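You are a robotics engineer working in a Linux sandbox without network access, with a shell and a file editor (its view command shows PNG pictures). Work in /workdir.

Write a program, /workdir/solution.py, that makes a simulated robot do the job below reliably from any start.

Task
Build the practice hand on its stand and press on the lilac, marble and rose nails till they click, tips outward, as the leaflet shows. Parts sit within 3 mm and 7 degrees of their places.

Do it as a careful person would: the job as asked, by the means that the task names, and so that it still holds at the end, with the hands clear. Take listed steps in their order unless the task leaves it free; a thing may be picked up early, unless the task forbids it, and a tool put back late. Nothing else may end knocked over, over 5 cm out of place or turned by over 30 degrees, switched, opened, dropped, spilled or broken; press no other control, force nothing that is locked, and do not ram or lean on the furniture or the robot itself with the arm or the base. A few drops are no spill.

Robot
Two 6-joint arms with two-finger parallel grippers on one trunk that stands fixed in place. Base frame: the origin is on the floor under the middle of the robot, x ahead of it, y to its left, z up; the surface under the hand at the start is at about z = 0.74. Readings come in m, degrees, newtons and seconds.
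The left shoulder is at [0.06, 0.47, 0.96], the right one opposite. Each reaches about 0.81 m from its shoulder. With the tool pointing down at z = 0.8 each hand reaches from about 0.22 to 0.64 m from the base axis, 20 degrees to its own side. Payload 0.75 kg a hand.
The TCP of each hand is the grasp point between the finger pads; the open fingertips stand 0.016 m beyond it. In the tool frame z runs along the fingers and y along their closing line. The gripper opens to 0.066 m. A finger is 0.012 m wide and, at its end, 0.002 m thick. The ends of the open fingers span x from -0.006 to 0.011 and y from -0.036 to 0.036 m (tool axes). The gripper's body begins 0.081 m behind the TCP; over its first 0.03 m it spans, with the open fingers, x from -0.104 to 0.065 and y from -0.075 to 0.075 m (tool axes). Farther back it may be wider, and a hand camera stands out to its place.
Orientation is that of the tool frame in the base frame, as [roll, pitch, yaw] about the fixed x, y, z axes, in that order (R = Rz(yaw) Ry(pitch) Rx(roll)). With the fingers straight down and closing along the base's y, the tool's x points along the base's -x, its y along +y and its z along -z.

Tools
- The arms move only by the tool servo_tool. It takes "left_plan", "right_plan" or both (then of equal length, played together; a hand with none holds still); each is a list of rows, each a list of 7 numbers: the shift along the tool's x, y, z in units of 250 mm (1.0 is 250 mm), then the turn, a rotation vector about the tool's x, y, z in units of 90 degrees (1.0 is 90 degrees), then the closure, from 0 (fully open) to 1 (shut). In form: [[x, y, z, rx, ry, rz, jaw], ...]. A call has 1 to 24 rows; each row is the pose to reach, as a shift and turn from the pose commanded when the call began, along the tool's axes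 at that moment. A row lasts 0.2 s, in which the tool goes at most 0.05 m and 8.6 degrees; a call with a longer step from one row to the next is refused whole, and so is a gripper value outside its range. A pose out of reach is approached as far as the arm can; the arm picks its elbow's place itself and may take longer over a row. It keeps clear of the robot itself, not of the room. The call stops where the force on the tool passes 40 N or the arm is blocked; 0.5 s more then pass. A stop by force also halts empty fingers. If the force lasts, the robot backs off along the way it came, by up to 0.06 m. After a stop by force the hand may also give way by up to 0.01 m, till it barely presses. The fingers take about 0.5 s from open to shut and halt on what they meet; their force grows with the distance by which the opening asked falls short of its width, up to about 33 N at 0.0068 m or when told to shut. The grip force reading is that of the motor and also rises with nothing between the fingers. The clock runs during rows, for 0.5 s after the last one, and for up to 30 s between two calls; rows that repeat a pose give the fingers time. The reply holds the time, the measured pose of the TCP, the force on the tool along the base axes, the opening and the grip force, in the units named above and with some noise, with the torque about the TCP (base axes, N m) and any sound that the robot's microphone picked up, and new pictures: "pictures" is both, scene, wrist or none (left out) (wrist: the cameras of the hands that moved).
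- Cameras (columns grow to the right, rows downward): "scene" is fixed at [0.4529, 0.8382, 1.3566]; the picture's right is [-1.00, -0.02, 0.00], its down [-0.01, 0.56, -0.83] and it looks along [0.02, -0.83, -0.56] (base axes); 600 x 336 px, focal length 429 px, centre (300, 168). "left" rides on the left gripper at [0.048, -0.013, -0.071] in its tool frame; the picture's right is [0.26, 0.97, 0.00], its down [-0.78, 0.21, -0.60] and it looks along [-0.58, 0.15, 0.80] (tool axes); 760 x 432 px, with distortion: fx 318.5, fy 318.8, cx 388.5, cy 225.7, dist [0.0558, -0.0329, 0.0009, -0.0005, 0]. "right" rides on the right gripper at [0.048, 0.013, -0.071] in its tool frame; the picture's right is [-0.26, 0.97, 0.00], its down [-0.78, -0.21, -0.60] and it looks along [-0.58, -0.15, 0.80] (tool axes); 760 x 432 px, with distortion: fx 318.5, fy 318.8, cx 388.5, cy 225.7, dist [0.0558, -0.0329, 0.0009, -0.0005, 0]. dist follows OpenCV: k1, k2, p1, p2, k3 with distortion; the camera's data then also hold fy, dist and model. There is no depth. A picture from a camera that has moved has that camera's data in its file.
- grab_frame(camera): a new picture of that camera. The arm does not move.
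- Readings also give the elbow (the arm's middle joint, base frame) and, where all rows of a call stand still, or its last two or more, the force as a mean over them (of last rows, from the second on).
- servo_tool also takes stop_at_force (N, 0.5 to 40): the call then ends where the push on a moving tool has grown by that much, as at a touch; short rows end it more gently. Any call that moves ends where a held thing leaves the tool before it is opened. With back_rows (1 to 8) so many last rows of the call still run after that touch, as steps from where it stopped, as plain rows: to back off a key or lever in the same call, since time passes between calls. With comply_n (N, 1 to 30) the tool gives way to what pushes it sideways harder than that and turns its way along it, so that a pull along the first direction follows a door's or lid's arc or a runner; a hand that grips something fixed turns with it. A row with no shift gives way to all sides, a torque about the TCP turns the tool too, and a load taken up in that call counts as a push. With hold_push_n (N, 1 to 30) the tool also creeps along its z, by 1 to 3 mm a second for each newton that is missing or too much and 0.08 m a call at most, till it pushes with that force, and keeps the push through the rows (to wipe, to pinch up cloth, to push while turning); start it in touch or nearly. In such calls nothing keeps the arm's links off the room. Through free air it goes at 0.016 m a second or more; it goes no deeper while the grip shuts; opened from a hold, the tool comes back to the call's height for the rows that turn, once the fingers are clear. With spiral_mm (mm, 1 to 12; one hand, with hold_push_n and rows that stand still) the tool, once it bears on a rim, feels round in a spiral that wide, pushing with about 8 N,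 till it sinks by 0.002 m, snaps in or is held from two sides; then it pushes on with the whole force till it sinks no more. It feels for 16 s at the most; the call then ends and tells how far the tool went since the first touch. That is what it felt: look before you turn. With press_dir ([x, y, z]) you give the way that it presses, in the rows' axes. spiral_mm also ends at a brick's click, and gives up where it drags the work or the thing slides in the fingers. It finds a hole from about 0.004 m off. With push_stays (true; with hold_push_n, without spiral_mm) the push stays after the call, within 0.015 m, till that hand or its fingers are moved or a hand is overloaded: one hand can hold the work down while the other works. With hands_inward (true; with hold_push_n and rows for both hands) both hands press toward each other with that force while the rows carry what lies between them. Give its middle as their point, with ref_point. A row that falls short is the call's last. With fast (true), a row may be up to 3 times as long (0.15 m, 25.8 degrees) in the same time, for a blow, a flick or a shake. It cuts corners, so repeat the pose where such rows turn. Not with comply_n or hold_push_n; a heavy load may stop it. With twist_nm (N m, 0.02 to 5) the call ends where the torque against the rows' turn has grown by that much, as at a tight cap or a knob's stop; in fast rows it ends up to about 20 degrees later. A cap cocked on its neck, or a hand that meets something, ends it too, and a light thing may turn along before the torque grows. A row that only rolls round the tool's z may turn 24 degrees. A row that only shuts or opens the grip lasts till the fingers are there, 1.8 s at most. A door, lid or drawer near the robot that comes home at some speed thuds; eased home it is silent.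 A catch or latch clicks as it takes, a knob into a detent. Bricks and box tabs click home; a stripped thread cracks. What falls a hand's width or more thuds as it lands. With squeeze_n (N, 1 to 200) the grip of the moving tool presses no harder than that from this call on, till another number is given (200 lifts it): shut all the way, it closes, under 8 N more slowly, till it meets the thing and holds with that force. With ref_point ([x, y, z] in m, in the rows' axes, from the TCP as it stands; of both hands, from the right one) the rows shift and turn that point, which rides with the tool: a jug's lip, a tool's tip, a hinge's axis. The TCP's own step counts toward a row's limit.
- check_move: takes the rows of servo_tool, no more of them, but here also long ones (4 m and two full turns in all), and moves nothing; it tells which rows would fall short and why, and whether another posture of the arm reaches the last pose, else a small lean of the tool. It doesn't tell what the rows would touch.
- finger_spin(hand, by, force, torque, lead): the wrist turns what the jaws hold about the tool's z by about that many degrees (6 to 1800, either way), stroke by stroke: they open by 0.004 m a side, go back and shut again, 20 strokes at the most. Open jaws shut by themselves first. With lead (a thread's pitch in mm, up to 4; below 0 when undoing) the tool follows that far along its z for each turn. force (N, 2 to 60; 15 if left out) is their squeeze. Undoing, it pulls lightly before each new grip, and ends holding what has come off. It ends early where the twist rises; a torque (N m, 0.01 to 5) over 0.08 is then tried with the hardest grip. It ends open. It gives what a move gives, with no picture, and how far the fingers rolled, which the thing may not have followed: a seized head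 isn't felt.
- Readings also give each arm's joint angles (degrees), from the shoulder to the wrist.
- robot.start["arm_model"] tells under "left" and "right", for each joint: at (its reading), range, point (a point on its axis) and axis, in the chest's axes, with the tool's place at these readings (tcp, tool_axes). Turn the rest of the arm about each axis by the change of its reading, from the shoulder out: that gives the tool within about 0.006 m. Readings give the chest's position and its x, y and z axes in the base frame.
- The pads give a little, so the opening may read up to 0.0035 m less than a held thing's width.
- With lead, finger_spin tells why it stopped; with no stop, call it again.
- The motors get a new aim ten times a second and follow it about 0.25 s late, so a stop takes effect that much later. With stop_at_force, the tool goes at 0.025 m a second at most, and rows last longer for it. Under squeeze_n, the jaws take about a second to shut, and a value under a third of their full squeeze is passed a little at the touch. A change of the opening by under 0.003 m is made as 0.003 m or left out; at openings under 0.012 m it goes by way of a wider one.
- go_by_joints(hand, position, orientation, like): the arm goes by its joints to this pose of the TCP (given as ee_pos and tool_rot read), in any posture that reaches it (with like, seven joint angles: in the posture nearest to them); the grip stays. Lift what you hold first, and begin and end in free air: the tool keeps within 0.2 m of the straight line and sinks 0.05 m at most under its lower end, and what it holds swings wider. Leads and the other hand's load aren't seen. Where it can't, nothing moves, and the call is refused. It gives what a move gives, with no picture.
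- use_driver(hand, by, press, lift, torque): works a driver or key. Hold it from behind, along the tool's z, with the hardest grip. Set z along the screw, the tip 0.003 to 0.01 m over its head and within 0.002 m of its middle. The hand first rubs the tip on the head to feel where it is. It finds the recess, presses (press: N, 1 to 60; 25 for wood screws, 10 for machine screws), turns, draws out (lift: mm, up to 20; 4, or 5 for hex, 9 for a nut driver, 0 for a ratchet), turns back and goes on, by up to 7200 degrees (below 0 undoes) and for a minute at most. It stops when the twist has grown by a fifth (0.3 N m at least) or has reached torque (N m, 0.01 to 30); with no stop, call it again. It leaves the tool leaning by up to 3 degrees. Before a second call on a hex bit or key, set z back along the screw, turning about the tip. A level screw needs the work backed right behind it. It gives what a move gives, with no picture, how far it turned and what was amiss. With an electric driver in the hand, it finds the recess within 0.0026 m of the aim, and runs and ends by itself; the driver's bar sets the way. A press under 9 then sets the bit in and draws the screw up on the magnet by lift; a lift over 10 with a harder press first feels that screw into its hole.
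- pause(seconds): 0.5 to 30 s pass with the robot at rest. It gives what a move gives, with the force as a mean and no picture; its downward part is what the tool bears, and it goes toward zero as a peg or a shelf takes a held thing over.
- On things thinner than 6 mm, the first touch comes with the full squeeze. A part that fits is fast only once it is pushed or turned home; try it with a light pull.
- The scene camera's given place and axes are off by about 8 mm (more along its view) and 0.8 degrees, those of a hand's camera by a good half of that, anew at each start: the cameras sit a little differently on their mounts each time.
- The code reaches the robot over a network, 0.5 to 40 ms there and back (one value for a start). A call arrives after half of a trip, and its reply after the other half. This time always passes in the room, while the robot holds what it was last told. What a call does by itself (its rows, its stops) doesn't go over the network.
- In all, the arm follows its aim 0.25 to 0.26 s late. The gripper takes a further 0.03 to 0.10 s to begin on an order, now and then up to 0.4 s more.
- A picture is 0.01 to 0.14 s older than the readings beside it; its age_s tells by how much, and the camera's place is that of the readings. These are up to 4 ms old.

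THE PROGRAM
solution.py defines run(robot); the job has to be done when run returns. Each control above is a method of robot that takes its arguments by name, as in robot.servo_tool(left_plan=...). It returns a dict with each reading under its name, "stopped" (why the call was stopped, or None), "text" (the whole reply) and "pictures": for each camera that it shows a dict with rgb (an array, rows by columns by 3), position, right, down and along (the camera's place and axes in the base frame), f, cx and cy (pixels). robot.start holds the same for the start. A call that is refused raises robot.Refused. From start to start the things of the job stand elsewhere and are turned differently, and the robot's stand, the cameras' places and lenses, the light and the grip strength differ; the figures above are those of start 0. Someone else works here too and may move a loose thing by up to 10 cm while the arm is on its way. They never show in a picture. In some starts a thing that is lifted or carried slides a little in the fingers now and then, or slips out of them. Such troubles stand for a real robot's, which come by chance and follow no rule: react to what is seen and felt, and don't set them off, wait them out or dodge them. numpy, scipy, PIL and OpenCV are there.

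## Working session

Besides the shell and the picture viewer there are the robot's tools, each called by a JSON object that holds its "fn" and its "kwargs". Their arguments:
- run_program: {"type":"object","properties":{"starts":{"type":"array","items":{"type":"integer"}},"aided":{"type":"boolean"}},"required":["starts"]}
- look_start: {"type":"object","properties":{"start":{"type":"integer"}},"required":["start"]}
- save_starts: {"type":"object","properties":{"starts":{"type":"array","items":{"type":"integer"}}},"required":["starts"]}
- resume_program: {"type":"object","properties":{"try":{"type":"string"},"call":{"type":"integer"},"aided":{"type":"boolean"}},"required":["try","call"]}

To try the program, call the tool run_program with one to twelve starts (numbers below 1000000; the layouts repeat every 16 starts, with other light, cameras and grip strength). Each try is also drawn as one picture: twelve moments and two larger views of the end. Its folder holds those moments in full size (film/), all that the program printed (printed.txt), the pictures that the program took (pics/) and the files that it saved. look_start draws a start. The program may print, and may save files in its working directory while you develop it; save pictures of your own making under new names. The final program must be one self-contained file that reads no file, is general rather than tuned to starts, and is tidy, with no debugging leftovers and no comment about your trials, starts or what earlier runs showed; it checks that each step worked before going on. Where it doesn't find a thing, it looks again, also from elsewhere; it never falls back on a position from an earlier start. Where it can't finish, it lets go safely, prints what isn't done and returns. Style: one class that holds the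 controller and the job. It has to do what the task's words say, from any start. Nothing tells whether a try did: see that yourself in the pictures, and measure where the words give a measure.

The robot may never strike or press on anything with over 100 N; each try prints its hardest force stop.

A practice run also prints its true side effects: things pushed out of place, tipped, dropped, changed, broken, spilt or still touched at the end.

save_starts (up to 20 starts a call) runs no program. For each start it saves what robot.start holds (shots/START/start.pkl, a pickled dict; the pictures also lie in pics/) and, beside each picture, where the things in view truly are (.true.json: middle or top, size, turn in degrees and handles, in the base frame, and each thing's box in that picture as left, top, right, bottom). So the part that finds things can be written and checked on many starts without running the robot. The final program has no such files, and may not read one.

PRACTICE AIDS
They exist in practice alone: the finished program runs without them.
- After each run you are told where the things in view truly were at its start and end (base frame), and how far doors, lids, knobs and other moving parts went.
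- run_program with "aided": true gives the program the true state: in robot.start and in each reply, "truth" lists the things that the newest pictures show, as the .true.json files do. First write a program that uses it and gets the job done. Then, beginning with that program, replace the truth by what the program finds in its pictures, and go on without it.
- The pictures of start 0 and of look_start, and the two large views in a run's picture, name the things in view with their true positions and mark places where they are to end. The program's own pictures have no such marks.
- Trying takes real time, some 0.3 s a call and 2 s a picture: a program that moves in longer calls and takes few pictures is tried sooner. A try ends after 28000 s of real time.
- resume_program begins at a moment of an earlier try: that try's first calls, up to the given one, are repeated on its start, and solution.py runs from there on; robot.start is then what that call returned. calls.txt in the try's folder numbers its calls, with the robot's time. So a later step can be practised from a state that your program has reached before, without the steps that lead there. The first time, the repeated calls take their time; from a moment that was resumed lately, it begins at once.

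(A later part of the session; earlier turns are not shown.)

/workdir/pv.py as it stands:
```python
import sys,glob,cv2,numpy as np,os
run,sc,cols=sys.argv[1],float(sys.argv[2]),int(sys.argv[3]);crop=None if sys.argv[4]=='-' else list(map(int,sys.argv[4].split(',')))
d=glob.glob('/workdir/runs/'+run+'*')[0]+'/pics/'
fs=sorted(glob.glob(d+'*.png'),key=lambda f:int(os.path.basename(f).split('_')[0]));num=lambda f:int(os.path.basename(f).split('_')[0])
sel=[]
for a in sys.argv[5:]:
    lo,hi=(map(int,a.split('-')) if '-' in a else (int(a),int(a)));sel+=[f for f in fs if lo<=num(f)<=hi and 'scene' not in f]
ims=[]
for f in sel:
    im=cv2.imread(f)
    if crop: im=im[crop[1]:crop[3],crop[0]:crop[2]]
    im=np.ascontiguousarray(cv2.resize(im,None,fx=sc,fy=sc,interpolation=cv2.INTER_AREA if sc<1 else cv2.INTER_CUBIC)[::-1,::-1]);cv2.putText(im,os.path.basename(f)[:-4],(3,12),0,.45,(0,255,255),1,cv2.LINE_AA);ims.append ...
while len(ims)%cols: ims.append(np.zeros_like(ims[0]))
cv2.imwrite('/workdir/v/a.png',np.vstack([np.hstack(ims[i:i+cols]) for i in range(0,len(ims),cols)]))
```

```bash
cd /workdir && sed -n 95,434p src/h_job.py
```

```text
        raise Setback(f'the {step.kind.name} cannot be made out')

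    def fetch(self, step):
        """Takes the part for a step in a grip that can fit it, by way of a free spot if need be."""
        for _ in range(4):
            thing, plan = self.choose(step)
            if np.isinf(plan.cost):
                self.push_out(thing)
                raise Setback(f'the {thing.kind.name} could not be gripped as it lay')
            low = self.lies_flat(thing) or thing.kind.group == 'finger' and self.middle(thing)[2] < TABLE + 0.025
            self.grasp(thing, plan)
            if low:
                self.draw_out(plan.arm)
            if plan.then:
                self.pass_over(thing, plan)
                return plan.then.arm
            if plan.put is None:
                return plan.arm
            self.put_down(plan.arm, plan.put)
        raise Setback(f'the {step.kind.name} does not come to lie as it should')

    def station(self, step, arm, offset):
        """The tool pose that has the held part this far (mm) from its seat."""
        return self.seat_of(step) @ shift(*offset) @ inv(arm.load.T)

    def align(self, step, arm, offset, across, along, tries):
        """Brings the engaging point of the held part to a station, to so many millimetres across and along its way."""
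        return self.settle(arm, self.station(step, arm, offset), apply(arm.load.T, np.array(step.fit.point) * MM),
                           np.where(step.fit.out, along, across), self.seat_of(step)[:3, :3], tries)

    def work_in_sight(self):
        return any(thing.seen for thing in (self.stand, *self.family(self.stand)))

    def watch(self, arm, play=0.0):
        """Looks at the held part and the stand, which may have slid by so many millimetres."""
        self.loosen(self.stand, spread((play, play, 0), (0, 0, play / 2)))
        self.look(arm)
        if not self.work_in_sight():
            raise Setback('the stand is not where it was')
        if arm.load.seen is False and arm.load.shown > 0.27:
            raise Setback(f'the {arm.load.kind.name} is not in the jaws as it was')

    def present(self, step, arm):
        """Carries the held part to the last station before its seat."""
        self.rise(arm, 15)
        self.look(arm)
        if np.isinf(self.strain(arm, self.station(step, arm, step.fit.way[1]), arm.width, self.obstacles(arm.load))):
            self.set_aside(arm, step)
            raise Setback(f'the {step.kind.name} cannot be fitted as it lies in the jaws')
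        for finger in self.family(self.stand):
            if finger.kind.group == 'finger':
                self.loosen(finger, FINGER_PLAY, shift(y=8))
        seen = False
        for go, offset, play in zip((self.travel, self.move), step.fit.way, (1, 0)):
            go(arm, self.station(step, arm, offset))
            self.watch(arm, play)
            seen = seen or step.on.thing.seen
        if step.kind.group == 'nail' and not seen:
            raise Setback(f'the {step.on.name} is not where it was')

    def gap(self, step, thing):
        """How far (mm) a part still has to go along its way."""
        off = self.misfit(step, thing)
        return (off[:3] + np.cross(off[3:] * DEG, step.fit.point)) @ step.fit.out

    def enter(self, step, arm):
        """Feels the held part into the mouth of its seat."""
        out, depth = step.fit.out, step.fit.depth
        for a, b in (0, 0), (0, 0), ((0, 1), (0, -1), (1, 0), (-1, 0))[step.failures % 4]:
            aside = 1.1 * np.array([a, b * abs(out[2]), b * abs(out[1])])
            aside[2] += self.align(step, arm, out * (depth + 2) + aside, 0.5, 1, 10) * (1 - out[2])
            self.move(arm, self.station(step, arm, out * (depth - 2.5) + aside), 3)
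            self.align(step, arm, out * (depth - 2.5) + aside, 0.6, 2, 3)
            self.move(arm, self.station(step, arm, out * (depth - 8)), 3)
            self.watch(arm, 2.5)
            if self.gap(step, arm.load) < depth - 4.2:
                return
            if abs(self.misfit(step, arm.load)[3]) > 8:
                break
            self.move(arm, self.station(step, arm, out * (depth + 2)), 3)
            self.watch(arm, 0.5)
        raise Setback(f'the {step.name} did not go in')

    def back_out(self, step, arm):
        """Draws the held part straight back; it may lie otherwise in the jaws than it seems, so it is to be taken anew."""
        arm.load.seen = False
        way = max(step.fit.depth + 6 - self.gap(step, arm.load), 4) * MM * step.fit.out
        self.move(arm, pose(self.seat_of(step)[:3, :3] @ way) @ self.tool(arm), 3)

    def slide_in(self, step, arm):
        """Slides the held cradle bar, palm or finger into its seat."""
        if not self.engaged(step, arm.load):
            self.present(step, arm)
            try:
                self.enter(step, arm)
            except Setback:
                if arm.load:
                    self.back_out(step, arm)
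                raise
        for _ in range(3):
            self.move(arm, self.station(step, arm, -step.fit.out), 3)
            if step.kind is CRADLE:
                self.bear_down(arm, self.station(step, arm, (0, 0, 0)), 10)
                self.relax(arm)
            self.watch(arm, 1.5)
            if self.gap(step, arm.load) < 1:
                break
        self.let_go(arm, step.on.thing)
        self.loosen(step.thing, spread(1, 2))

    def lay_on(self, step, arm):
        """Lays the held nail on its finger; it is let go only right over the middle, as it would glance off elsewhere."""
        nail, finger = arm.load, step.on.thing
        self.present(step, arm)
        for round_ in range(6):
            self.align(step, arm, NAIL_RELEASE, np.array([0.45, 0.75, 0]), 1, 8)
            self.loosen(finger, FINGER_PLAY / 2, shift(y=8))
            self.watch(arm)
            off = self.misfit(step, nail) - np.r_[NAIL_RELEASE, 0, 0, 0]
            if (finger.seen or round_ > 1) and np.all(np.abs(off) < np.array([0.6, 0.8, 1.1, 4, 4, 2.5]) * (1 + round_ / 10)):
                break
        else:
            raise Setback(f'the {step.name} does not come to hang over its finger')
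        self.let_go(arm, finger, 15)
        self.loosen(finger, FINGER_PULL, shift(y=8))
        flat = shift(*nail.T[:2, 3] / MM, step.seat[2, 3] / MM + NAIL_PROUD) @ spin('z', heading(nail.T))
        self.declare(nail, flat, spread((1, 1, 0.3), (1, 1, 5)), finger)

    def look_on_finger(self, step):
        """Looks whether a nail that has gone missing lies on the finger that it was meant for."""
        finger, play = step.on.thing, spread((2, 3, 1), (3, 3, 10))
        for yaw in 20, -50:
            nail = next((thing for thing in self.things if thing.kind is step.kind and thing.T is None), None)
            if nail is None:
                return
            self.loosen(finger, FINGER_PULL, shift(y=8))
            view = self.inspect(self.seat_of(step)[:3, 3], 0.2, yaw)
            if view and nail.T is None and finger.T is not None:
                poses = [step.seat @ shift(z=NAIL_PROUD) @ spin('z', turn) for turn in range(0, 360, 30)]
                best = max((self.try_pose(view, nail, nail.kind, T, play, finger) for T in poses), key=SCORE)
                if best.score > 0.6:
                    self.declare(nail, best.fitted, play / 2, finger)
                    self.observe(view)
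                    step.thing, nail.last = nail, None

    def hold_palm(self, arm, palm, hold):
        """Holds the palm down, as a push on a fingertip would lever it off its key."""
        self.set_jaws(arm, 66)
        self.travel(arm, above(self.where(palm) @ hold, 30))
        self.look(arm)
        self.set_jaws(arm, 0)
        goal = self.where(palm) @ hold
        self.move(arm, above(goal, 3), 5)
        self.settle(arm, above(goal, 1), TIP[:3, 3], (2, 2, 1.5), tries=4)
        self.bear_down(arm, goal, 26)

    def press_on(self, step):
        """Presses on the laid nail with shut jaws till it clicks."""
        nail, plan = step.thing, self.plan_press(step.thing)
        if np.isinf(plan.cost):
            raise Setback(f'the {step.name} cannot be pressed as the stand is placed')
        arm, helper = plan.arm, self.other(plan.arm)
        self.used[arm.name, id(plan.press)] += 1
        if norm(to_twist(inv(self.tool(arm)) @ plan.tool) / spread(30, 8)) > 1:
            self.park(helper)
            self.travel(arm, above(plan.tool, 18))
            self.look(arm)
        self.hold_palm(helper, nail.parent.parent, plan.hold.T)
        self.set_jaws(arm, 0)
        self.move(arm, above(self.pressing_pose(nail, plan.tool), 6))
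        self.loosen(self.stand, spread((0.7, 0.7, 0), (0, 0, 0.3)))
        self.look(arm)
        if abs(self.misfit(step, nail)[5]) > 6:
            raise Setback(f'the {step.name} lies askew')
        goal, axes = self.pressing_pose(nail, plan.tool), self.where(nail)[:3, :3]
        edge, inward = lowest_corner(goal), axes[:, 1]
        self.settle(arm, above(goal, 1), edge, (0.7, 0.9, 1), axes)
        self.move(arm, above(goal, -2), 3)
        # a push that wandered outward would draw the finger from its socket
        lead = (apply(self.tool(arm), edge) - apply(goal, edge)) @ inward + 1.8 * MM
        self.bear_down(arm, pose(lead * inward) @ goal, 37, lambda: self.clicks)
        if self.clicks:
            step.done, nail.T = True, nail.T @ shift(z=-NAIL_PROUD)
        for hand in arm, helper:
            self.rise(hand, 25)
            self.set_jaws(hand, 66)
        self.park(helper)
        if not self.clicks:
            if step.failures % 2:
                nail.last = self.where(nail)
                self.undo(step)
            raise Setback(f'the {step.name} did not click')

    def sits(self, step, tolerance=2.5):
        """Whether a part was seen in its seat, as far as the last look showed it."""
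        off = self.misfit(step, step.thing)
        middle = off[:3] + np.cross(off[3:] * DEG, step.kind.body.centre / MM)
        return step.thing.seen is not False and norm(middle) < tolerance and norm(off[3:]) < 5

    def install(self, step):
        """Fits a part and makes sure that it sits; a nail that already lies in its place is only pressed on."""
        self.clicks = 0
        if step.kind.group == 'nail' and step.failures:
            self.look_on_finger(step)
        if not (step.thing and step.thing.parent is step.on.thing and step.thing.seen and self.sits(step)):
            self.undo(step)
            if not any(later.done for later in self.work()[1:]) and not any(arm.load and arm.load.kind is PALM for arm in self.arms):
                self.place_stand()
            arm = next((arm for arm in self.arms if arm.load), None) or self.fetch(step)
            step.thing = arm.load
            if step.kind.group == 'nail':
                self.lay_on(step, arm)
            else:
                self.slide_in(step, arm)
            self.loosen(self.stand, spread((1, 1, 0), (0, 0, 0.5)))
            self.look_at_seat(arm, step)
            if not self.sits(step):
                self.review(arm)
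                if not self.sits(step):
                    raise Setback(f'the {step.name} does not sit in its place')
        if step.kind.group == 'nail':
            self.press_on(step)
        step.done = True
        self.trust_seat(step)

    def trust_seat(self, step):
        """Takes in that a part in its seat has little play."""
        A, noise = np.zeros((6, len(self.doubt))), np.diag(step.fit.play ** 2)
        A[:, step.thing.slots] = np.eye(6)
        self.correct(A, inv(noise), solve(noise, to_twist(inv(step.thing.T) @ step.seat)), 0)

    def undo(self, step):
        """Takes a part as loose again."""
        thing, step.thing, step.done = step.thing, None, False
        if thing and thing.parent is step.on.thing:
            self.hand_over(thing, None)
            if thing.seen is False:
                self.lose(thing)

    def review(self, arm=None, yaw=45):
        """Looks at the stand and all that is on it from farther away."""
        if self.stand.T is not None:
            self.loosen(self.stand, FLAT / 3)
            for thing in self.family(self.stand):
                self.loosen(thing, spread(0.7, 1))
            self.inspect(apply(self.where(self.stand), (0, -0.03, 0)), 0.24, yaw, arm)
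            if self.stand.seen is False and self.stand.shown > 0.6 or not self.work_in_sight():
                self.lose(self.stand)
        self.find(STAND)

    def audit(self, arm=None, yaw=45):
        """Reviews the work; a fitted part that three looks from different sides miss has left its seat."""
        missed = [step for step in self.work() if step.done]
        for turn in (0, -50, 45):
            if missed or not turn:
                self.review(arm, yaw + turn)
                missed = [step for step in missed if not step.thing.seen and (turn or step.thing.seen is False and step.thing.shown > 0.4)]
        for step in missed[::-1]:
            if not (step.kind.group == 'nail' and any(step.on is other for other in missed)):
                self.undo(step)

    def recover(self, step):
        """Gets both hands clear after a setback; keeps a part in the jaws only for a second try."""
        if step.on and step.kind.group == 'nail' and self.clicks:
            step.done = True
        for arm in sorted(self.arms, key=lambda arm: apply(self.tool(arm), TIP[:3, 3])[0]):
            self.relax(arm)
            if arm.load is self.stand:
                self.let_go(arm)
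            elif arm.load and self.engaged(step, arm.load):
                self.let_go(arm)
            elif apply(self.tool(arm), TIP[:3, 3])[2] < TABLE + 0.075:
                self.rise(arm, 30)
        for arm in self.arms:
            if arm.load and (arm.load.seen is False or step.failures % 3 == 0):
                self.park(self.other(arm))
                self.set_aside(arm, step)
        self.audit()

    def next_step(self):
        return next((step for step in self.work() if not step.done), None)

    def attempt(self, step, action):
        """Tries something till it works or another step has become due, up to a limit."""
        due, troubled = self.next_step(), False
        self.used.clear()
        while step.failures < 12 and self.reply['t'] < PATIENCE:
            try:
                if troubled:
                    self.recover(step)
                if self.next_step() is due:
                    action()
                return
            except Setback as trouble:
                print(f'{step.name}: {trouble}')
                step.failures += 1
                troubled = True
        raise LookupError(f'the {step.name} could not be put in place')

    def check(self, tolerance):
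        """Looks the finished hand over with each camera; a finger that has crept out by so many millimetres is fitted again."""
        fingers = [step for step in self.work() if step.kind.group == 'finger']
        for step in fingers:
            self.loosen(step.thing, spread((0.3, 2.5, 0.3), 0.5))
        for arm in self.arms:
            self.audit(arm, 20)
        for step in fingers:
            if step.done and step.on.done and not self.sits(step, tolerance):
                self.undo(step)

    def build(self):
        for tolerance in 2.4, 2.8, 3.2:
            while step := self.next_step():
                self.attempt(step, lambda: self.install(step))
            self.attempt(self.steps['stand'], lambda: self.check(tolerance))
            if not self.next_step():
                break

    def withdraw(self, arm):
        """Lays down what a hand still holds and takes it clear of the work."""
        for _ in range(3):
            try:
                self.relax(arm)
                if arm.load:
                    self.set_aside(arm)
                return self.park(arm)
            except Setback as trouble:
                print(trouble)

    def run(self):
        try:
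            self.attempt(self.steps['stand'], self.survey)
            self.build()
        except LookupError as trouble:
            print(trouble)
        finally:
            for arm in self.arms:
                self.withdraw(arm)
        missing = [step.name for step in self.work() if not step.done]
        print('Not done: ' + ', '.join(missing) if missing else 'The hand is built and all five nails have clicked.')
```

```bash
cd /workdir && python pv.py 097_start218 0.9 4 180,40,600,380 645-737
```

```text
(no output)
```

View /workdir/v/a.png

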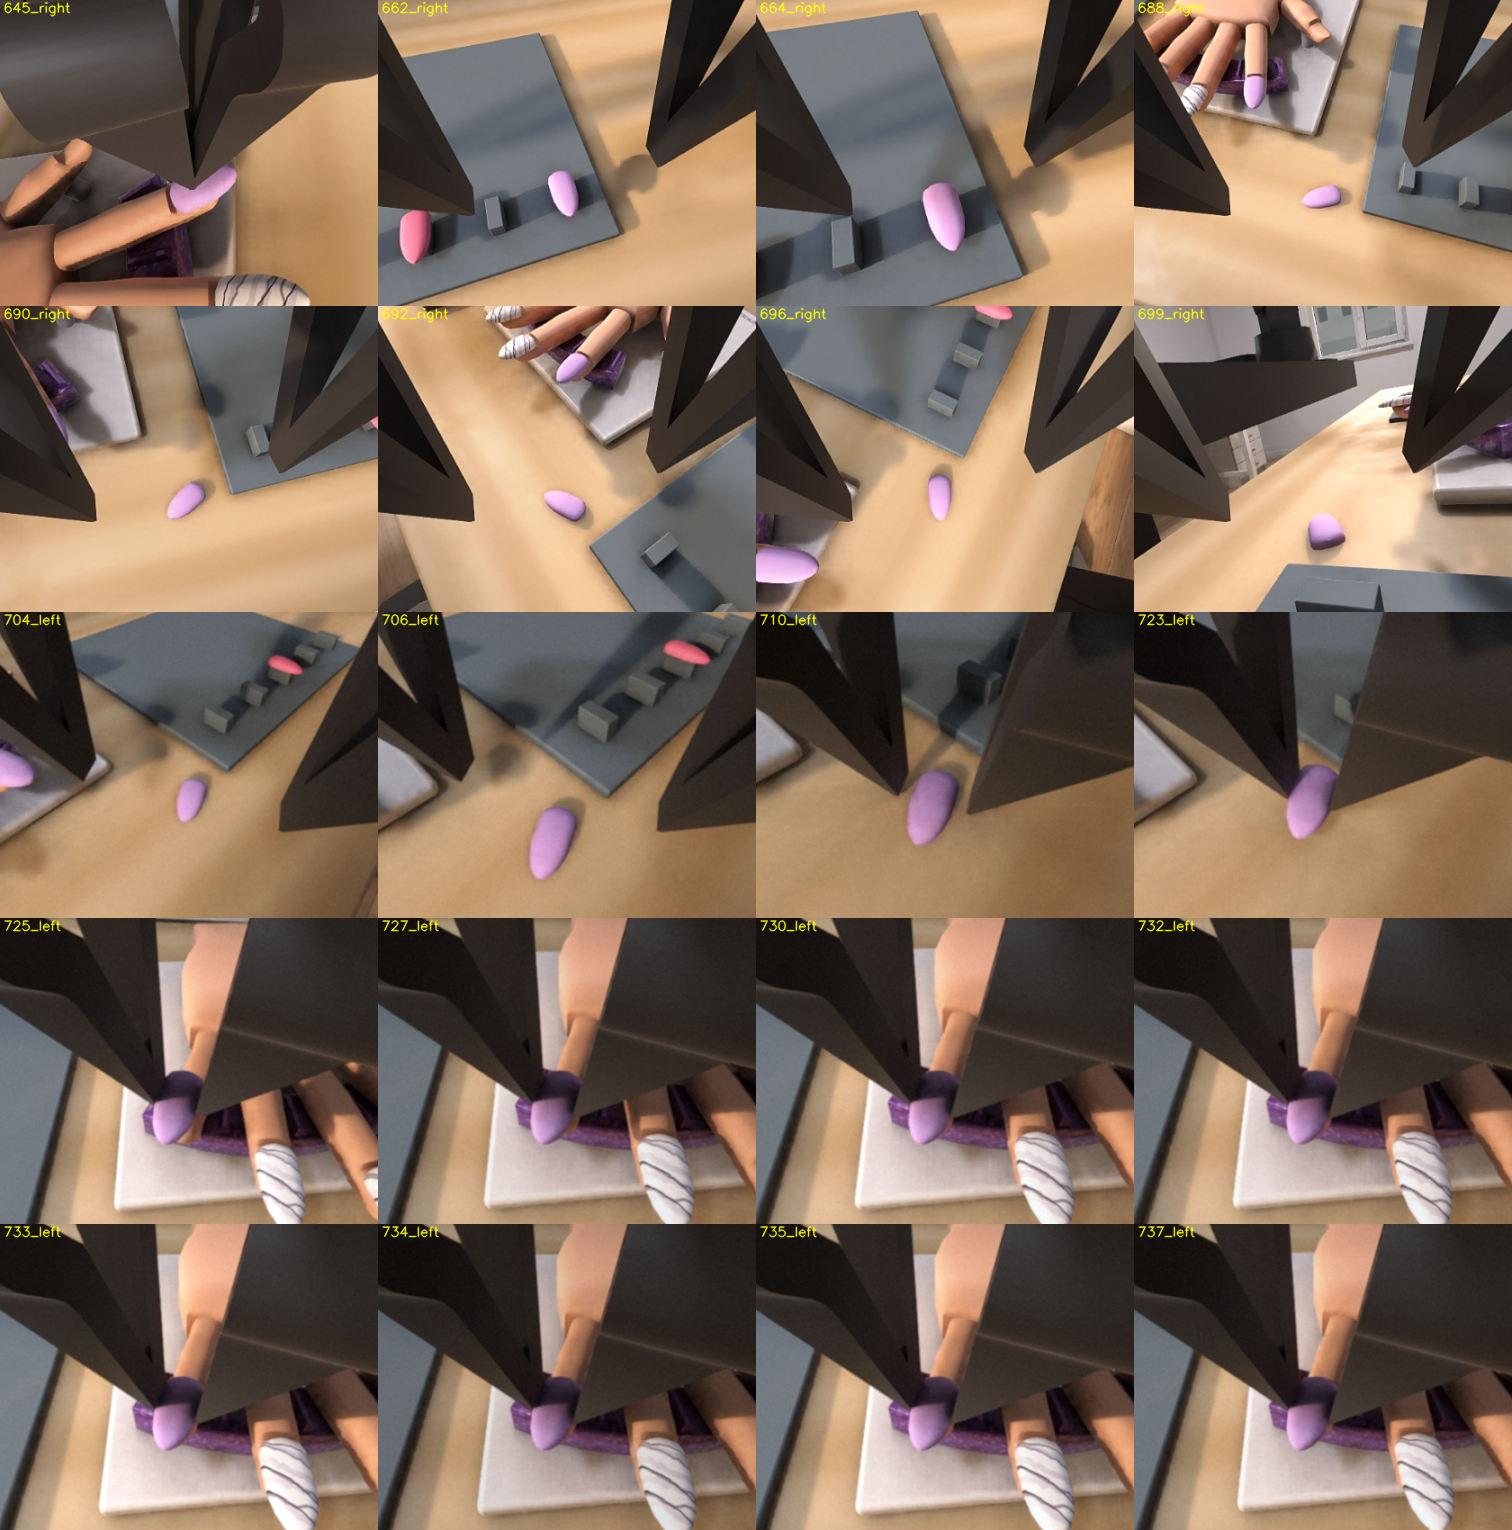

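```bash
cd /workdir && python pv.py 097_start218 0.75 5 180,40,600,380 743-820
```

```text
(no output)
```

View /workdir/v/a.png

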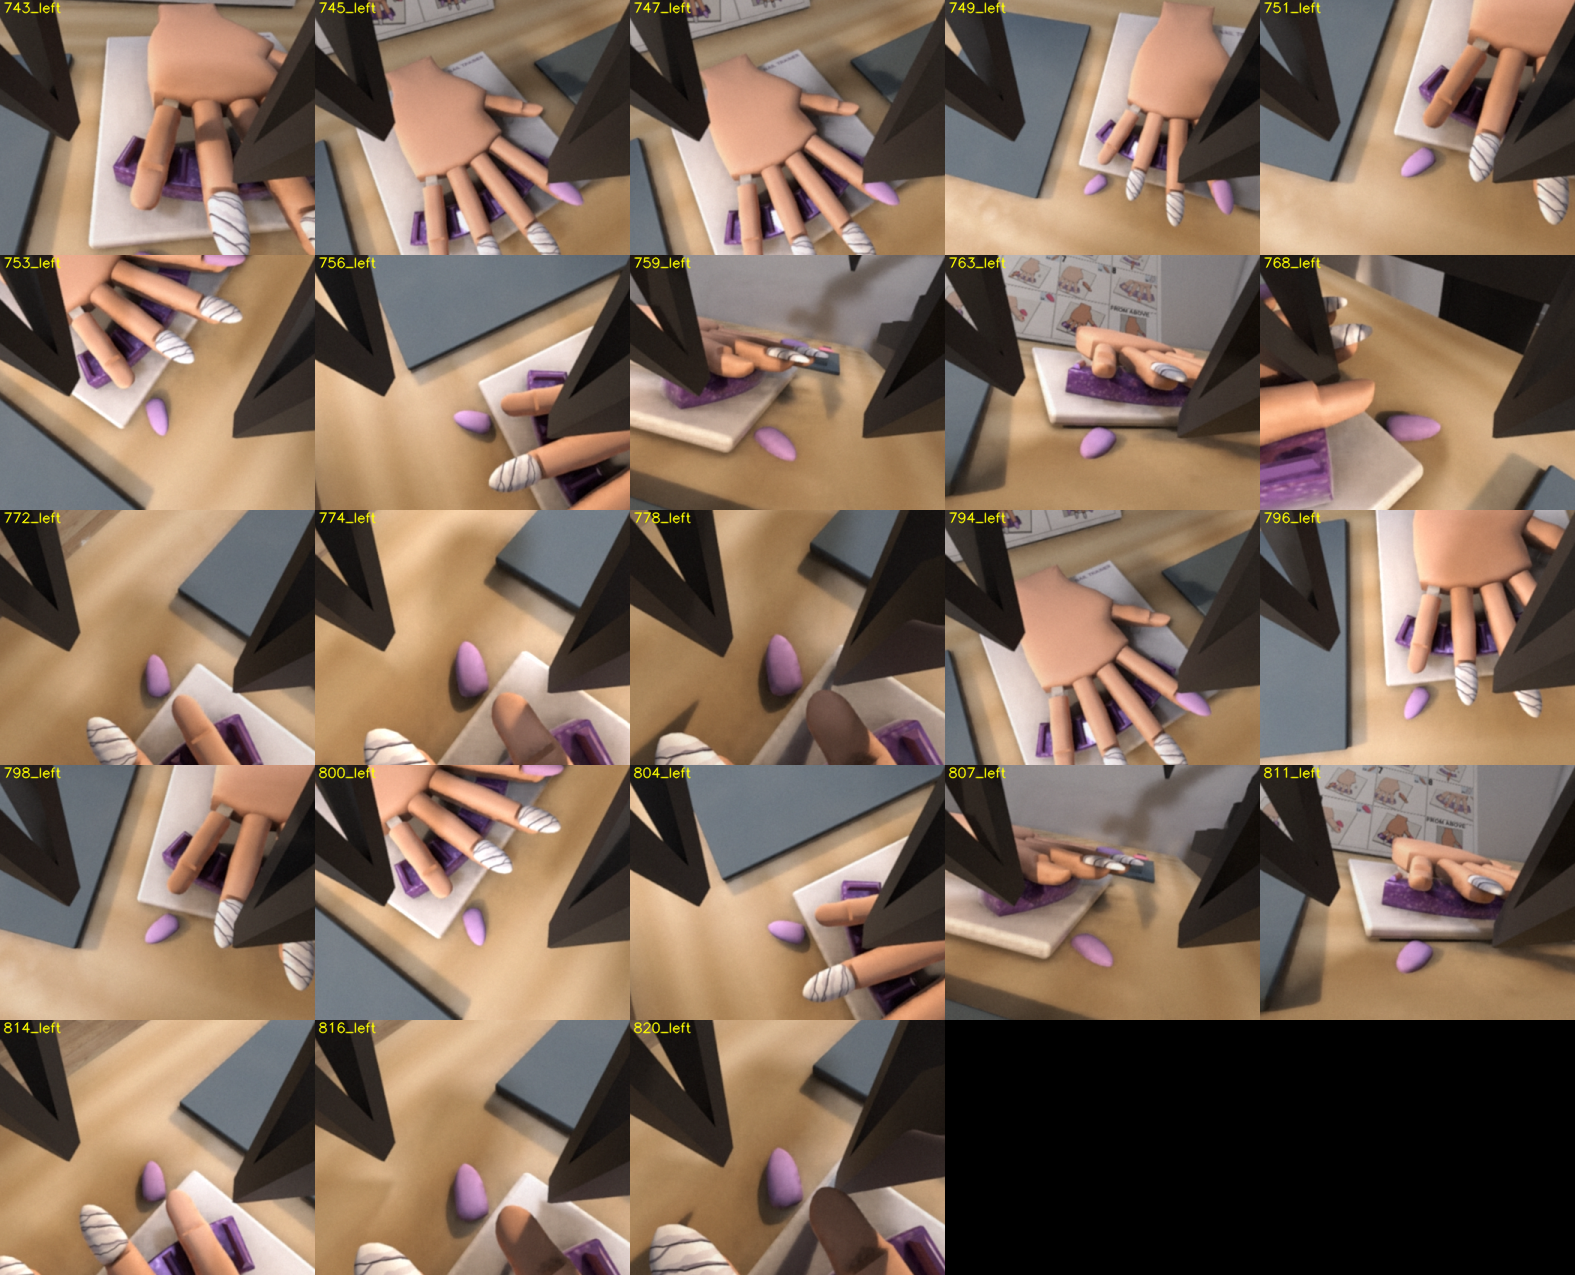

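```bash
cd /workdir && for s in 203 207; do echo "--- $s"; awk '/== little nail failures 0/{p=1} p{print} /does not sit/{if(p)exit}' runs/096_start$s/log.txt | cut -c1-210 | sed 's/stan:.*| off/| off/' | tail -n 28; done; cat src/b5_steps.py | sed -n 1,44p
```

```text
--- 203
 598 1422s let_go
 606 1433s   look r stan:0.78/0.3 crad:0.57/0.4 palm:0.75/0.4 long:0.85/0.6 marb:0.78/0.8 medi:0.55/0.5 lila:0.74/0.7 medi:0.74/0.5 marb:0.85/0.4 shor:0.73/0.5 thum:0.81/0.7 lila:0.85/1.0 rose:0.88/1.0 
 608 1436s   look r stan:0.87/0.4 crad:0.69/0.2 palm:0.68/0.2 medi:0.55/0.5 lila:0.62/0.9 thum:0.81/0.7 lila:0.82/1.0 
 610 1439s   look r crad:0.65/0.3 palm:0.80/0.1 long:0.77/0.5 marb:0.81/0.8 medi:0.78/0.5 lila:0.83/0.8 medi:0.78/0.3 marb:0.78/0.5 shor:0.75/0.5 lila:0.83/1.0 
 613 1445s   look r stan:0.89/0.1 crad:0.73/0.1 long:0.83/0.6 marb:0.76/0.6 medi:0.72/0.3 lila:0.85/0.7 medi:0.85/0.2 lila:0.75/1.0 
 616 1457s grasp lilac nail left cost 8 lean 8 at [313.9 -38.4 740.1] 
 621 1466s   look l stan:0.88/0.1 crad:0.54/0.2 long:0.69/0.5 marb:0.74/0.6 medi:0.60/0.3 lila:0.84/0.3 medi:0.82/0.3 marb:0.63/0.3 lila:0.71/1.0 rose:0.85/1.0 
 623 1470s   look l crad:0.69/0.2 medi:0.46/0.5 lila:0.67/0.6 lila:0.77/1.0 rose:0.86/1.0 
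 627 1474s   look l crad:0.77/0.1 medi:0.76/0.3 lila:0.82/0.5 lila:0.79/1.0 
 630 1477s   press l [-0.1 -0.7  4.2] [ 0.7 -2.   0.6]
 631 1477s   press l [-0.   0.4  3.4] [-0.4  0.7  1.6]
 632 1478s   press l [-0.5  0.9  2.5] [ 1.4 -0.5  7.4]
 634 1480s   press l [-0.3  0.3  2.7] [-0.8  0.8  1.8]
 635 1481s   press l [-0.3  0.4  2.6] [ 2.3 -3.7  4.1]
 638 1483s   width 13.4 [-0.   0.6 -2.7  0.1  0.  -0. ]
 638 1483s present
 641 1487s   look l crad:0.71/0.1 medi:0.61/0.5 lila:0.76/0.7 lila:0.80/0.7 
 643 1492s   look l | off [-1.8 -3.6 22.3 -1.5 -0.1 -0.
 645 1495s   look l | off [-0.6 -2.  10.  -0.3 -0.1 -0.
 646 1497s   aligned  | off [ 0.2 -1.2  5.5 -0.1 -0.2 -0.2]
 647 1500s   look l | off [ 0.6  1.6  1.4 11.7 -0.1  0.
 655 1511s   aligned  | off [-0.1 -1.4  6.8  3.2 -0.5  0.1]
 656 1515s   look l | off [ 0.  -1.4  7.1  2.1 -0.5  0.
 656 1515s let_go
 662 1521s   look l | off [ 0.9 -1.9  1.4 -0.2 -0.   2.
 662 1521s review
 664 1524s   look l | off [ 0.9 -2.1  1.3
 664 1524s   !! in install the little nail does not sit in its place
--- 207
 749 1763s put_down [351.  -17.2 738.3]
 757 1775s   press r [-1.4 -0.5  2.4] [-2.3 -5.3  1.3]
 758 1776s   press r [-1.7 -0.7  1.2] [0.  0.3 7.2]
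 758 1776s let_go
 766 1785s   look r stan:0.73/0.4 crad:0.69/0.4 palm:0.77/0.6 long:0.76/0.6 marb:0.85/0.4 medi:0.71/0.3 medi:0.61/0.6 lila:0.78/0.7 shor:0.73/0.2 thum:0.75/0.7 lila:0.84/1.0 rose:0.87/1.0 
 768 1789s   look r stan:0.82/0.4 crad:0.56/0.1 palm:0.80/0.3 medi:0.67/0.2 lila:0.69/0.8 thum:0.83/0.7 lila:0.83/1.0 rose:0.88/0.5 
 770 1791s   look r crad:0.60/0.4 palm:0.83/0.2 long:0.81/0.5 marb:0.81/0.9 medi:0.70/0.4 marb:0.77/0.6 medi:0.76/0.6 lila:0.83/0.8 shor:0.76/0.5 lila:0.84/1.0 
 773 1796s   look r stan:0.78/0.0 crad:0.74/0.1 palm:0.47/0.0 long:0.85/0.5 marb:0.85/0.3 medi:0.86/0.1 medi:0.80/0.6 lila:0.85/0.9 lila:0.78/1.0 rose:0.88/1.0 
 778 1806s grasp lilac nail left cost 9 lean 8 at [348.4 -11.1 739.1] 
 781 1811s   look l crad:0.66/0.2 palm:0.37/0.0 long:0.76/0.5 marb:0.72/0.7 medi:0.77/0.6 lila:0.78/0.7 lila:0.79/1.0 rose:0.88/1.0 
 783 1814s   look l crad:0.55/0.1 medi:0.51/0.2 lila:0.70/0.8 thum:0.75/0.2 lila:0.75/1.0 rose:0.88/1.0 
 787 1818s   look l crad:0.67/0.1 medi:0.66/0.0 lila:0.78/1.0 
 789 1819s   press l [-0.1  0.5  2.9] [ 0.4  0.6 -0.3]
 790 1820s   press l [0.5 0.1 2.1] [ 2.2 -4.5  2.6]
 791 1821s   press l [0.4 0.3 1.9] [-1.  2.  5.]
 792 1822s   press l [0.4 0.4 1.8] [-0.6  1.1  8.1]
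 796 1825s   width 13.2 [ 0.1  0.3 -2.3  0.1 -0.  -0. ]
 796 1825s present
 798 1828s   look l stan:0.83/0.0 crad:0.64/0.1 medi:0.52/0.2 lila:0.71/0.6 thum:0.68/0.2 lila:0.81/0.7 
 800 1834s   look l | off [-0.9 -2.3 21.3  0.5 -0.4 -0.
 802 1837s   look l | off [-0.7 -2.3  9.6  0.2 -0.2 -0.
 808 1844s   aligned  | off [-0.2 -1.4  5.8  0.3  0.2  0.1]
 809 1846s   look l | off [ 0.4 -1.7  6.1  1.6  0.   0.
 809 1846s let_go
 815 1851s   look l | off [ 1.6 -1.8  1.5  0.  -0.1  1.
 815 1851s review
 817 1854s   look l | off [ 1.6 -1.8  1.5
 817 1854s   !! in install the little nail does not sit in its place
# ---------------------------------------------------------------- the leaflet's steps (mm)

def finger_seat(angle):
    return shift(0, 22.9, 12) @ spin('z', angle) @ shift(y=-88.3)


def nail_seat(finger):
    return shift(0, 5.1 - finger.length, 2.8)


# how a finger may move in its socket, and how it may when jaws have brushed it
FINGER_PLAY = spread((0.1, 0.5, 0.1), (0.1, 0.3, 1.5))
FINGER_PULL = spread((0.1, 4, 0.1), (0.1, 0.3, 1.5))
NAIL_SQUEEZE = 8
NAIL_TOP = np.array([0, 2.7, 5.2]) * MM
# how far over its seat a nail lies before it has clicked, and where it is let go
NAIL_PROUD = 1.5
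NAIL_RELEASE = np.array([0, -1.2, 5.9])

# name, kind of part, what it goes on, its seat in the frame of that
STEPS = (
    ('cradle bar', CRADLE, 'stand', shift(-10, -68.2, 8.8)),
    ('palm', PALM, 'stand', shift(-10.3, 27.8, 23.0)),
    ('middle finger', LONG, 'palm', finger_seat(7)),
    ('index finger', MEDIUM, 'palm', finger_seat(21)),
    ('ring finger', MEDIUM, 'palm', finger_seat(-7)),
    ('little finger', SHORT, 'palm', finger_seat(-21)),
    ('thumb', THUMB, 'palm', shift(47.3, -18.6, 12) @ spin('z', 52)),
    ('middle nail', MARBLE, 'middle finger', nail_seat(LONG)),
    ('ring nail', MARBLE, 'ring finger', nail_seat(MEDIUM)),
    ('index nail', LILAC, 'index finger', nail_seat(MEDIUM)),
    ('little nail', LILAC, 'little finger', nail_seat(SHORT)),
    ('thumb nail', ROSY, 'thumb', nail_seat(THUMB)),
)

# out: the way that a part comes off; depth: how far it engages; point: where it engages; way: stations before the seat;
# play: how loosely it sits
FITS = {
    'cradle': Bag(out=np.array([0, 0, 1]), depth=8.3, point=(0, 0, 0), way=((0, 0, 28), (0, 0, 13)), play=spread(0.4, 0.5)),
    'palm': Bag(out=np.array([0, 0, 1]), depth=14.5, point=(0, -7, 0), way=((0, 0, 34), (0, 0, 19)), play=spread(0.4, (0.5, 0.5, 1))),
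    'finger': Bag(out=np.array([0, -1, 0]), depth=17.3, point=(0, 17, 0), way=((0, -25, 18), (0, -22, 3)),
                  play=spread((0.4, 2, 0.4), (0.5, 1.5, 1.5))),
    'nail': Bag(out=np.array([0, 0, 1]), depth=1, point=(0, 0, 0), way=((0, -3, 22), (0, -2.5, 10)), play=spread(1, 2)),
}
```

```bash
cd /workdir && sed -n 1,215p src/f_plan.py
```

```text
    # ------------------------------------------------------------ planning

    def other(self, arm):
        return self.left if arm is self.right else self.right

    def room(self, points, obstacles):
        """Least distance (mm) of points from the obstacles."""
        least = 0.1
        for body, T in obstacles:
            near = points[norm(points - apply(T, body.centre), axis=1) < body.radius + 0.02]
            if len(near):
                least = min(least, distance_to(body, apply(inv(T), near)))
        return least / MM

    def jaw_room(self, tool, width, obstacles):
        """The room for jaws so wide, which may come down on a board."""
        jaws = apply(tool, jaw_points(width))
        return self.room(jaws, [(body, T) for body, T in obstacles if BOARD not in body.tones or body.centre[2] > jaws[:, 2].min()])

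    def obstacles(self, but=None):
        """Body and pose of all known things, but for one and what is on it."""
        ignored = [but, *self.family(but)] if but else []
        return self.fixtures + [(POST_WITH_NAIL if self.on_post(thing) else thing.kind.body, self.where(thing))
                                for thing in self.known() if not any(thing is one for one in ignored)]

    def stretch(self, arm, wrists):
        """How awkward places of the wrist are to reach."""
        reach = norm(wrists - arm.points[1], axis=-1)
        return np.where((reach > REACH) | (reach < 0.2), np.inf, (np.maximum(reach - 0.54, 0) / 0.02) ** 2)

    def strain(self, arm, tool, width, obstacles, own=(), depth=0):
        """How awkward a tool pose is, with jaws so wide and a command so deep; infinite if out of reach or blocked."""
        stretch = self.stretch(arm, apply(tool, WRIST))
        if np.isinf(stretch):
            return np.inf
        housing, jaw_room = apply(tool, HOUSING), self.jaw_room(tool, width, obstacles)
        housing_room = min(self.room(housing, [*obstacles, *own]), (housing[:, 2].min() - TABLE) / MM - 4)
        q = self.joints_for(arm, tool) if housing_room > 2 and jaw_room > -1.5 else None
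        platform_room = -1 if q is None else (apply(above(self.chain(arm, q)[0], -depth), HOUSING)[:, ::2] - PLATFORM).max(1).min() / MM
        if platform_room < 0:
            return np.inf
        into_leaflet = housing[:, 0] - max(0.55 if self.leaflet is None else self.leaflet[0], tool[0, 3] + 0.02) - 0.4 * (housing[:, 2] - TABLE)
        margins = np.minimum(q - arm.limits[:, 0], arm.limits[:, 1] - q) / DEG
        lacks = np.r_[(20 - housing_room) / 6, 2 - jaw_room, (16 - platform_room) / 6, into_leaflet.max() / 0.01,
                      (20 - margins) / 10, (30 - q[4] / DEG) / 10]
        return stretch + np.sum(np.maximum(lacks, 0) ** 2)

    def strains(self, thing, grips, T):
        """The strain for each arm and grip on a thing at a pose."""
        obstacles, body, width = self.obstacles(thing), thing.kind.body, min(thing.kind.width + 6, 66)
        return np.array([[self.strain(arm, T @ grip.T, width, obstacles, [(body, T)]) for grip in grips] for arm in self.arms])

    def cheapest(self, costs, grips):
        k, g = np.unravel_index(costs.argmin(), costs.shape)
        return Bag(cost=costs[k, g], arm=self.arms[k], grip=grips[g], hold=grips[g].T, put=None, then=None)

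    def seat_of(self, step):
        """Where a part belongs, also before what it goes on is there."""
        return (self.where(step.on.thing) if step.on.done else self.seat_of(step.on)) @ step.seat

    def fitting_costs(self, step, thing):
        """For each arm and grip, how awkward it is to fit the part with it."""
        seat, grips = self.seat_of(step), thing.kind.grips
        costs = np.array([np.inf if grip.askew else grip.cost + grip.crowding for grip in grips]) + self.strains(thing, grips, seat)
        wrists = np.array([apply(seat @ shift(*step.fit.way[0]) @ grip.T, WRIST) for grip in grips])
        return np.where([np.isinf(self.stretch(arm, wrists)) for arm in self.arms], np.inf, costs)

    def work_room(self, thing, tools, width):
        """Least distance (mm) of jaws so wide from the other parts on the stand, a touch on which could lever the palm off."""
        parts = [part for part in self.family(self.stand) if part is not thing and self.stand.T is not None]
        return self.room(np.vstack([apply(tool, jaw_points(width)) for tool in tools]), [(part.kind.body, self.where(part)) for part in parts])

    def hazard(self, thing, tool, width):
        """What it costs that the jaws pass the work on their way down to a part that lies lower."""
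        if apply(tool, TIP[:3, 3])[2] > TABLE + 0.027:
            return 0
        room = self.work_room(thing, [above(tool, mm) for mm in (0, 8, 16, 28)], width)
        return np.inf if room < (3 if thing.kind.group == 'nail' else -1.5) else (max(8 - room, 0) / 1.5) ** 2

    def taking_costs(self, thing, grips, side=np.eye(4)):
        """For each arm and grip, how awkward it is to take a thing with it; grips that this step has used before cost more."""
        T, uses = self.where(thing) @ side, [[self.used[arm.name, id(grip)] for grip in grips] for arm in self.arms]
        hazards = [self.hazard(thing, T @ grip.T, ASKEW_OPENING if grip.askew else min(thing.kind.width + 6, 66)) for grip in grips]
        return self.strains(thing, grips, T) + hazards + 3 * np.array(uses)

    def plan(self, step, thing):
        """The arm and grip to take a part with; put is where the tool sets it down if that grip cannot fit it."""
        T, grips, give = self.where(thing), thing.kind.grips, self.fitting_costs(step, thing)
        again = give + (thing.kind.group == 'nail') * slant_costs(grips)
        if thing.kind.group in END_GRIPS and T[2, 2] < 0.6:
            return self.plan_turnover(thing, give)
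        if thing.kind.group == 'nail' and T[2, 2] < 0:
            return self.plan_flip(thing, again)
        take = self.taking_costs(thing, grips) + self.lies_flat(thing) * slant_costs(grips)
        best = self.cheapest(take + give, grips)
        if self.engaged(step, thing):
            best.hold = shift(z=2 * (thing.kind.group == 'nail')) @ best.hold
        elif best.cost > RELAY_COST + 3:
            best = min(best, self.plan_relay(thing, (grips, take + [grip.cost for grip in grips]), (grips, again)), key=COST)
        return best

    def plan_turnover(self, thing, give):
        """For a part that has rolled over: one hand takes it by its end and offers it to the other in the air."""
        T, grips, ends = self.where(thing), thing.kind.grips, END_GRIPS[thing.kind.group]
        side = turned(thing.kind.body, spin('y', -90 * round(np.arctan2(-T[2, 0], T[2, 2]) / (90 * DEG))))
        take = self.taking_costs(thing, ends, side) + [end.cost for end in ends]
        give = np.minimum(give, 2 * RELAY_COST) + [np.inf if grip.askew else grip.cost for grip in grips]
        firsts, seconds = np.array([side @ end.T @ TIP for end in ends]), np.array([grip.T @ TIP for grip in grips])
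        angles = np.arccos(np.clip(firsts[:, :3, 2] @ seconds[:, :3, 2].T, -1, 1)) / DEG
        apart = (cdist(firsts[:, :3, 3], seconds[:, :3, 3]) > 0.023) & (np.abs(angles - 110) < 55)
        bounds = take[:, :, None] + give[::-1, None] + np.where(apart, ((angles - 90) / 12) ** 2, np.inf)
        best = Bag(cost=np.inf)
        for k, i, j in zip(*np.unravel_index(np.argsort(bounds, None)[:600], bounds.shape)):
            if bounds[k, i, j] >= best.cost - 1:
                break
            arm, taker, hold = self.arms[k], self.arms[1 - k], side @ ends[i].T
            for air in self.meeting_poses(arm, firsts[i], seconds[j]):
                cost = bounds[k, i, j]
                for mm, width in (0, thing.kind.width + 6), (38, 66):
                    if cost < best.cost:
                        cost += self.strain(taker, air @ shift(z=mm) @ grips[j].T, width, [(OTHER_HAND, air @ hold)])
                if cost < best.cost:
                    cost += self.strain(arm, air @ hold, thing.kind.width, [])
                if cost < best.cost:
                    best = Bag(cost=cost, arm=arm, grip=ends[i], hold=hold, put=None, air=air,
                               then=Bag(arm=taker, grip=grips[j], hold=grips[j].T))
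        return best

    def meeting_poses(self, arm, first, second):
        """Poses of a part at which this arm's fingertips and the other's, given in its frame, come to it from their own sides."""
        a, b = first[:3, 2], second[:3, 2]
        y, z = (b - a) * arm.side / norm(b - a), -(a + b) / norm(a + b)
        between = inv(pose((first + second)[:3, 3] / 2, np.c_[np.cross(y, z), y, z]))
        return [pose((x, y, 0.89)) @ spin('z', yaw) @ between for x, y, yaw in product((0.32, 0.39), (-0.05, 0.05), (0, 30, -30))]

    def plan_flip(self, thing, give):
        """For a nail on its back: flips it over if it can well be taken for that, or else moves it to where it can."""
        grips, take = thing.kind.grips, self.taking_costs(thing, [FLIP_TAKE], ON_ITS_BACK)
        for margin in (0.03, 0.015) if take.min() < 15 else ():
            plan = self.plan_relay(thing, (FLIP_ENDS, take + [end.cost for end in FLIP_ENDS]), (grips, give), margin)
            if np.isfinite(plan.cost):
                plan.grip = FLIP_TAKE
                break
        else:
            take = self.taking_costs(thing, grips, ON_ITS_BACK) + [grip.cost for grip in grips] + slant_costs(grips) / 4
            plan = self.plan_relay(thing, (grips, take), ([FLIP_TAKE], np.zeros((2, 1))), 0.02)
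        if np.isfinite(plan.cost):
            plan.hold = ON_ITS_BACK @ plan.grip.T
        return plan

    def free_places(self, thing, margin):
        """Poses at which a part would lie on a flat spot with so much empty room around it."""
        grid, body = 0.004, thing.kind.body
        xs, ys = np.arange(self.table_edge + 0.012, self.leaflet[0], grid), np.arange(-0.3, 0.4, grid)
        floor = np.stack(np.broadcast_arrays(xs[:, None], ys, TABLE), -1)
        eye = np.array([0.4, 0, 20.0])
        others = [(own, inv(pose(eye)) @ T) for own, T in self.obstacles(thing)]
        heights = np.maximum((1 - first_met(others, floor.reshape(-1, 3) - eye)[0]) * (eye[2] - TABLE), 0).reshape(floor.shape[:2])
        heights = np.pad(heights, 1, constant_values=1)
        low, high = body.points.min(0) - margin, body.points.max(0) + margin
        footprint = box(np.linspace(low[0], high[0], 12), np.linspace(low[1], high[1], 16), (0,))
        places = []
        for x, y, yaw in product(xs[::4], ys[::6], range(0, 360, 30)):
            T = pose((x, y, TABLE)) @ spin('z', yaw) @ pose(-body.centre * (1, 1, 0))
            cells = np.clip(np.round((apply(T, footprint)[:, :2] - (xs[0], ys[0])) / grid).astype(int) + 1, 0, np.array(heights.shape) - 1)
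            under = heights[cells[:, 0], cells[:, 1]]
            if under.max() < 0.012 and np.ptp(under) < 0.0015:
                places.append(above(T, (under.max() - body.points[:, 2].min()) / MM))
        return np.array(places).reshape(-1, 4, 4)

    def plan_relay(self, thing, first, second, margin=0.012):
        """Finds a place to set a part down with one of the first grips and take it with one of the second.

        Each comes as the grips and their costs for either arm.
        """
        places, obstacles, width = self.free_places(thing, margin), self.obstacles(thing), min(thing.kind.width + 10, 66)
        legs = []
        for grips, costs in first, second:
            wrists = np.einsum('pij,gj->pgi', places[:, :3, :3], [apply(grip.T, WRIST) for grip in grips]) + places[:, None, :3, 3]
            rough = np.stack([self.stretch(arm, wrists) for arm in self.arms], 1) + costs
            legs.append((rough.reshape(len(places), costs.size), costs, grips))
        best = Bag(cost=np.inf)
        detour = 3 * norm(places[:, :3, 3] - self.where(thing)[:3, 3], axis=1)
        bounds = RELAY_COST + detour + sum(rough.min(1) for rough, _, _ in legs)
        for p in np.argsort(bounds)[:300]:
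            if bounds[p] >= best.cost - 1:
                break
            choices = []
            for rough, costs, grips in legs:
                options = [np.unravel_index(i, costs.shape) for i in np.argsort(rough[p])[:4]]
                choices.append(min((costs[k, g] + self.strain(self.arms[k], places[p] @ grips[g].T, width, obstacles)
                                    + self.hazard(thing, places[p] @ grips[g].T, width), k, g) for k, g in options))
            cost, k, g = choices[0]
            cost += choices[1][0] + detour[p] + RELAY_COST
            if cost < best.cost:
                grip = first[0][g]
                best = Bag(cost=cost, arm=self.arms[k], grip=grip, hold=grip.T, put=places[p] @ grip.T, then=None)
        return best

    def plan_push(self, thing):
        """The arm, the pose of its shut jaws behind a part, and the slide that best pushes the part into the open."""
        obstacles, middle = self.obstacles(thing), self.middle(thing)
        points, options = apply(self.where(thing), thing.kind.body.points), []
        for way in range(0, 360, 30):
            ahead = spin('z', way)[:3, 0] * MM
            blocked = -min(0, *(self.room(points + mm * ahead + (0, 0, 2 * MM), obstacles) for mm in (8, 16, 30)))
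            overhead = min(self.room(points + 30 * ahead + (0, 0, mm * MM), obstacles) for mm in (15, 30, 45))
            rear = np.r_[middle[:2], points[:, 2].min() + MM] + ahead * ((points - middle) @ ahead).min() / MM ** 2
            if middle[0] + 40 * ahead[0] < self.table_edge + 0.025:
                continue
            for gap, flip, roll, lean in product((5, 1, -2), (90, -90), (0, 20, 35), (0, 20, -20, 40, -40)):
                turn = spin('z', way) @ spin('y', roll) @ spin('z', flip) @ spin('y', lean) @ DOWN
                tool = pose(rear - gap * ahead - turn[:3, :3] @ lowest_corner(turn), turn[:3, :3])
                cost = 4 * blocked + max(15 - overhead, 0) + 5 - gap + roll / 10 + abs(lean) / 10
                options += [Bag(cost=cost, arm=arm, tool=tool, slide=(30 + gap) * ahead) for arm in self.arms]
```

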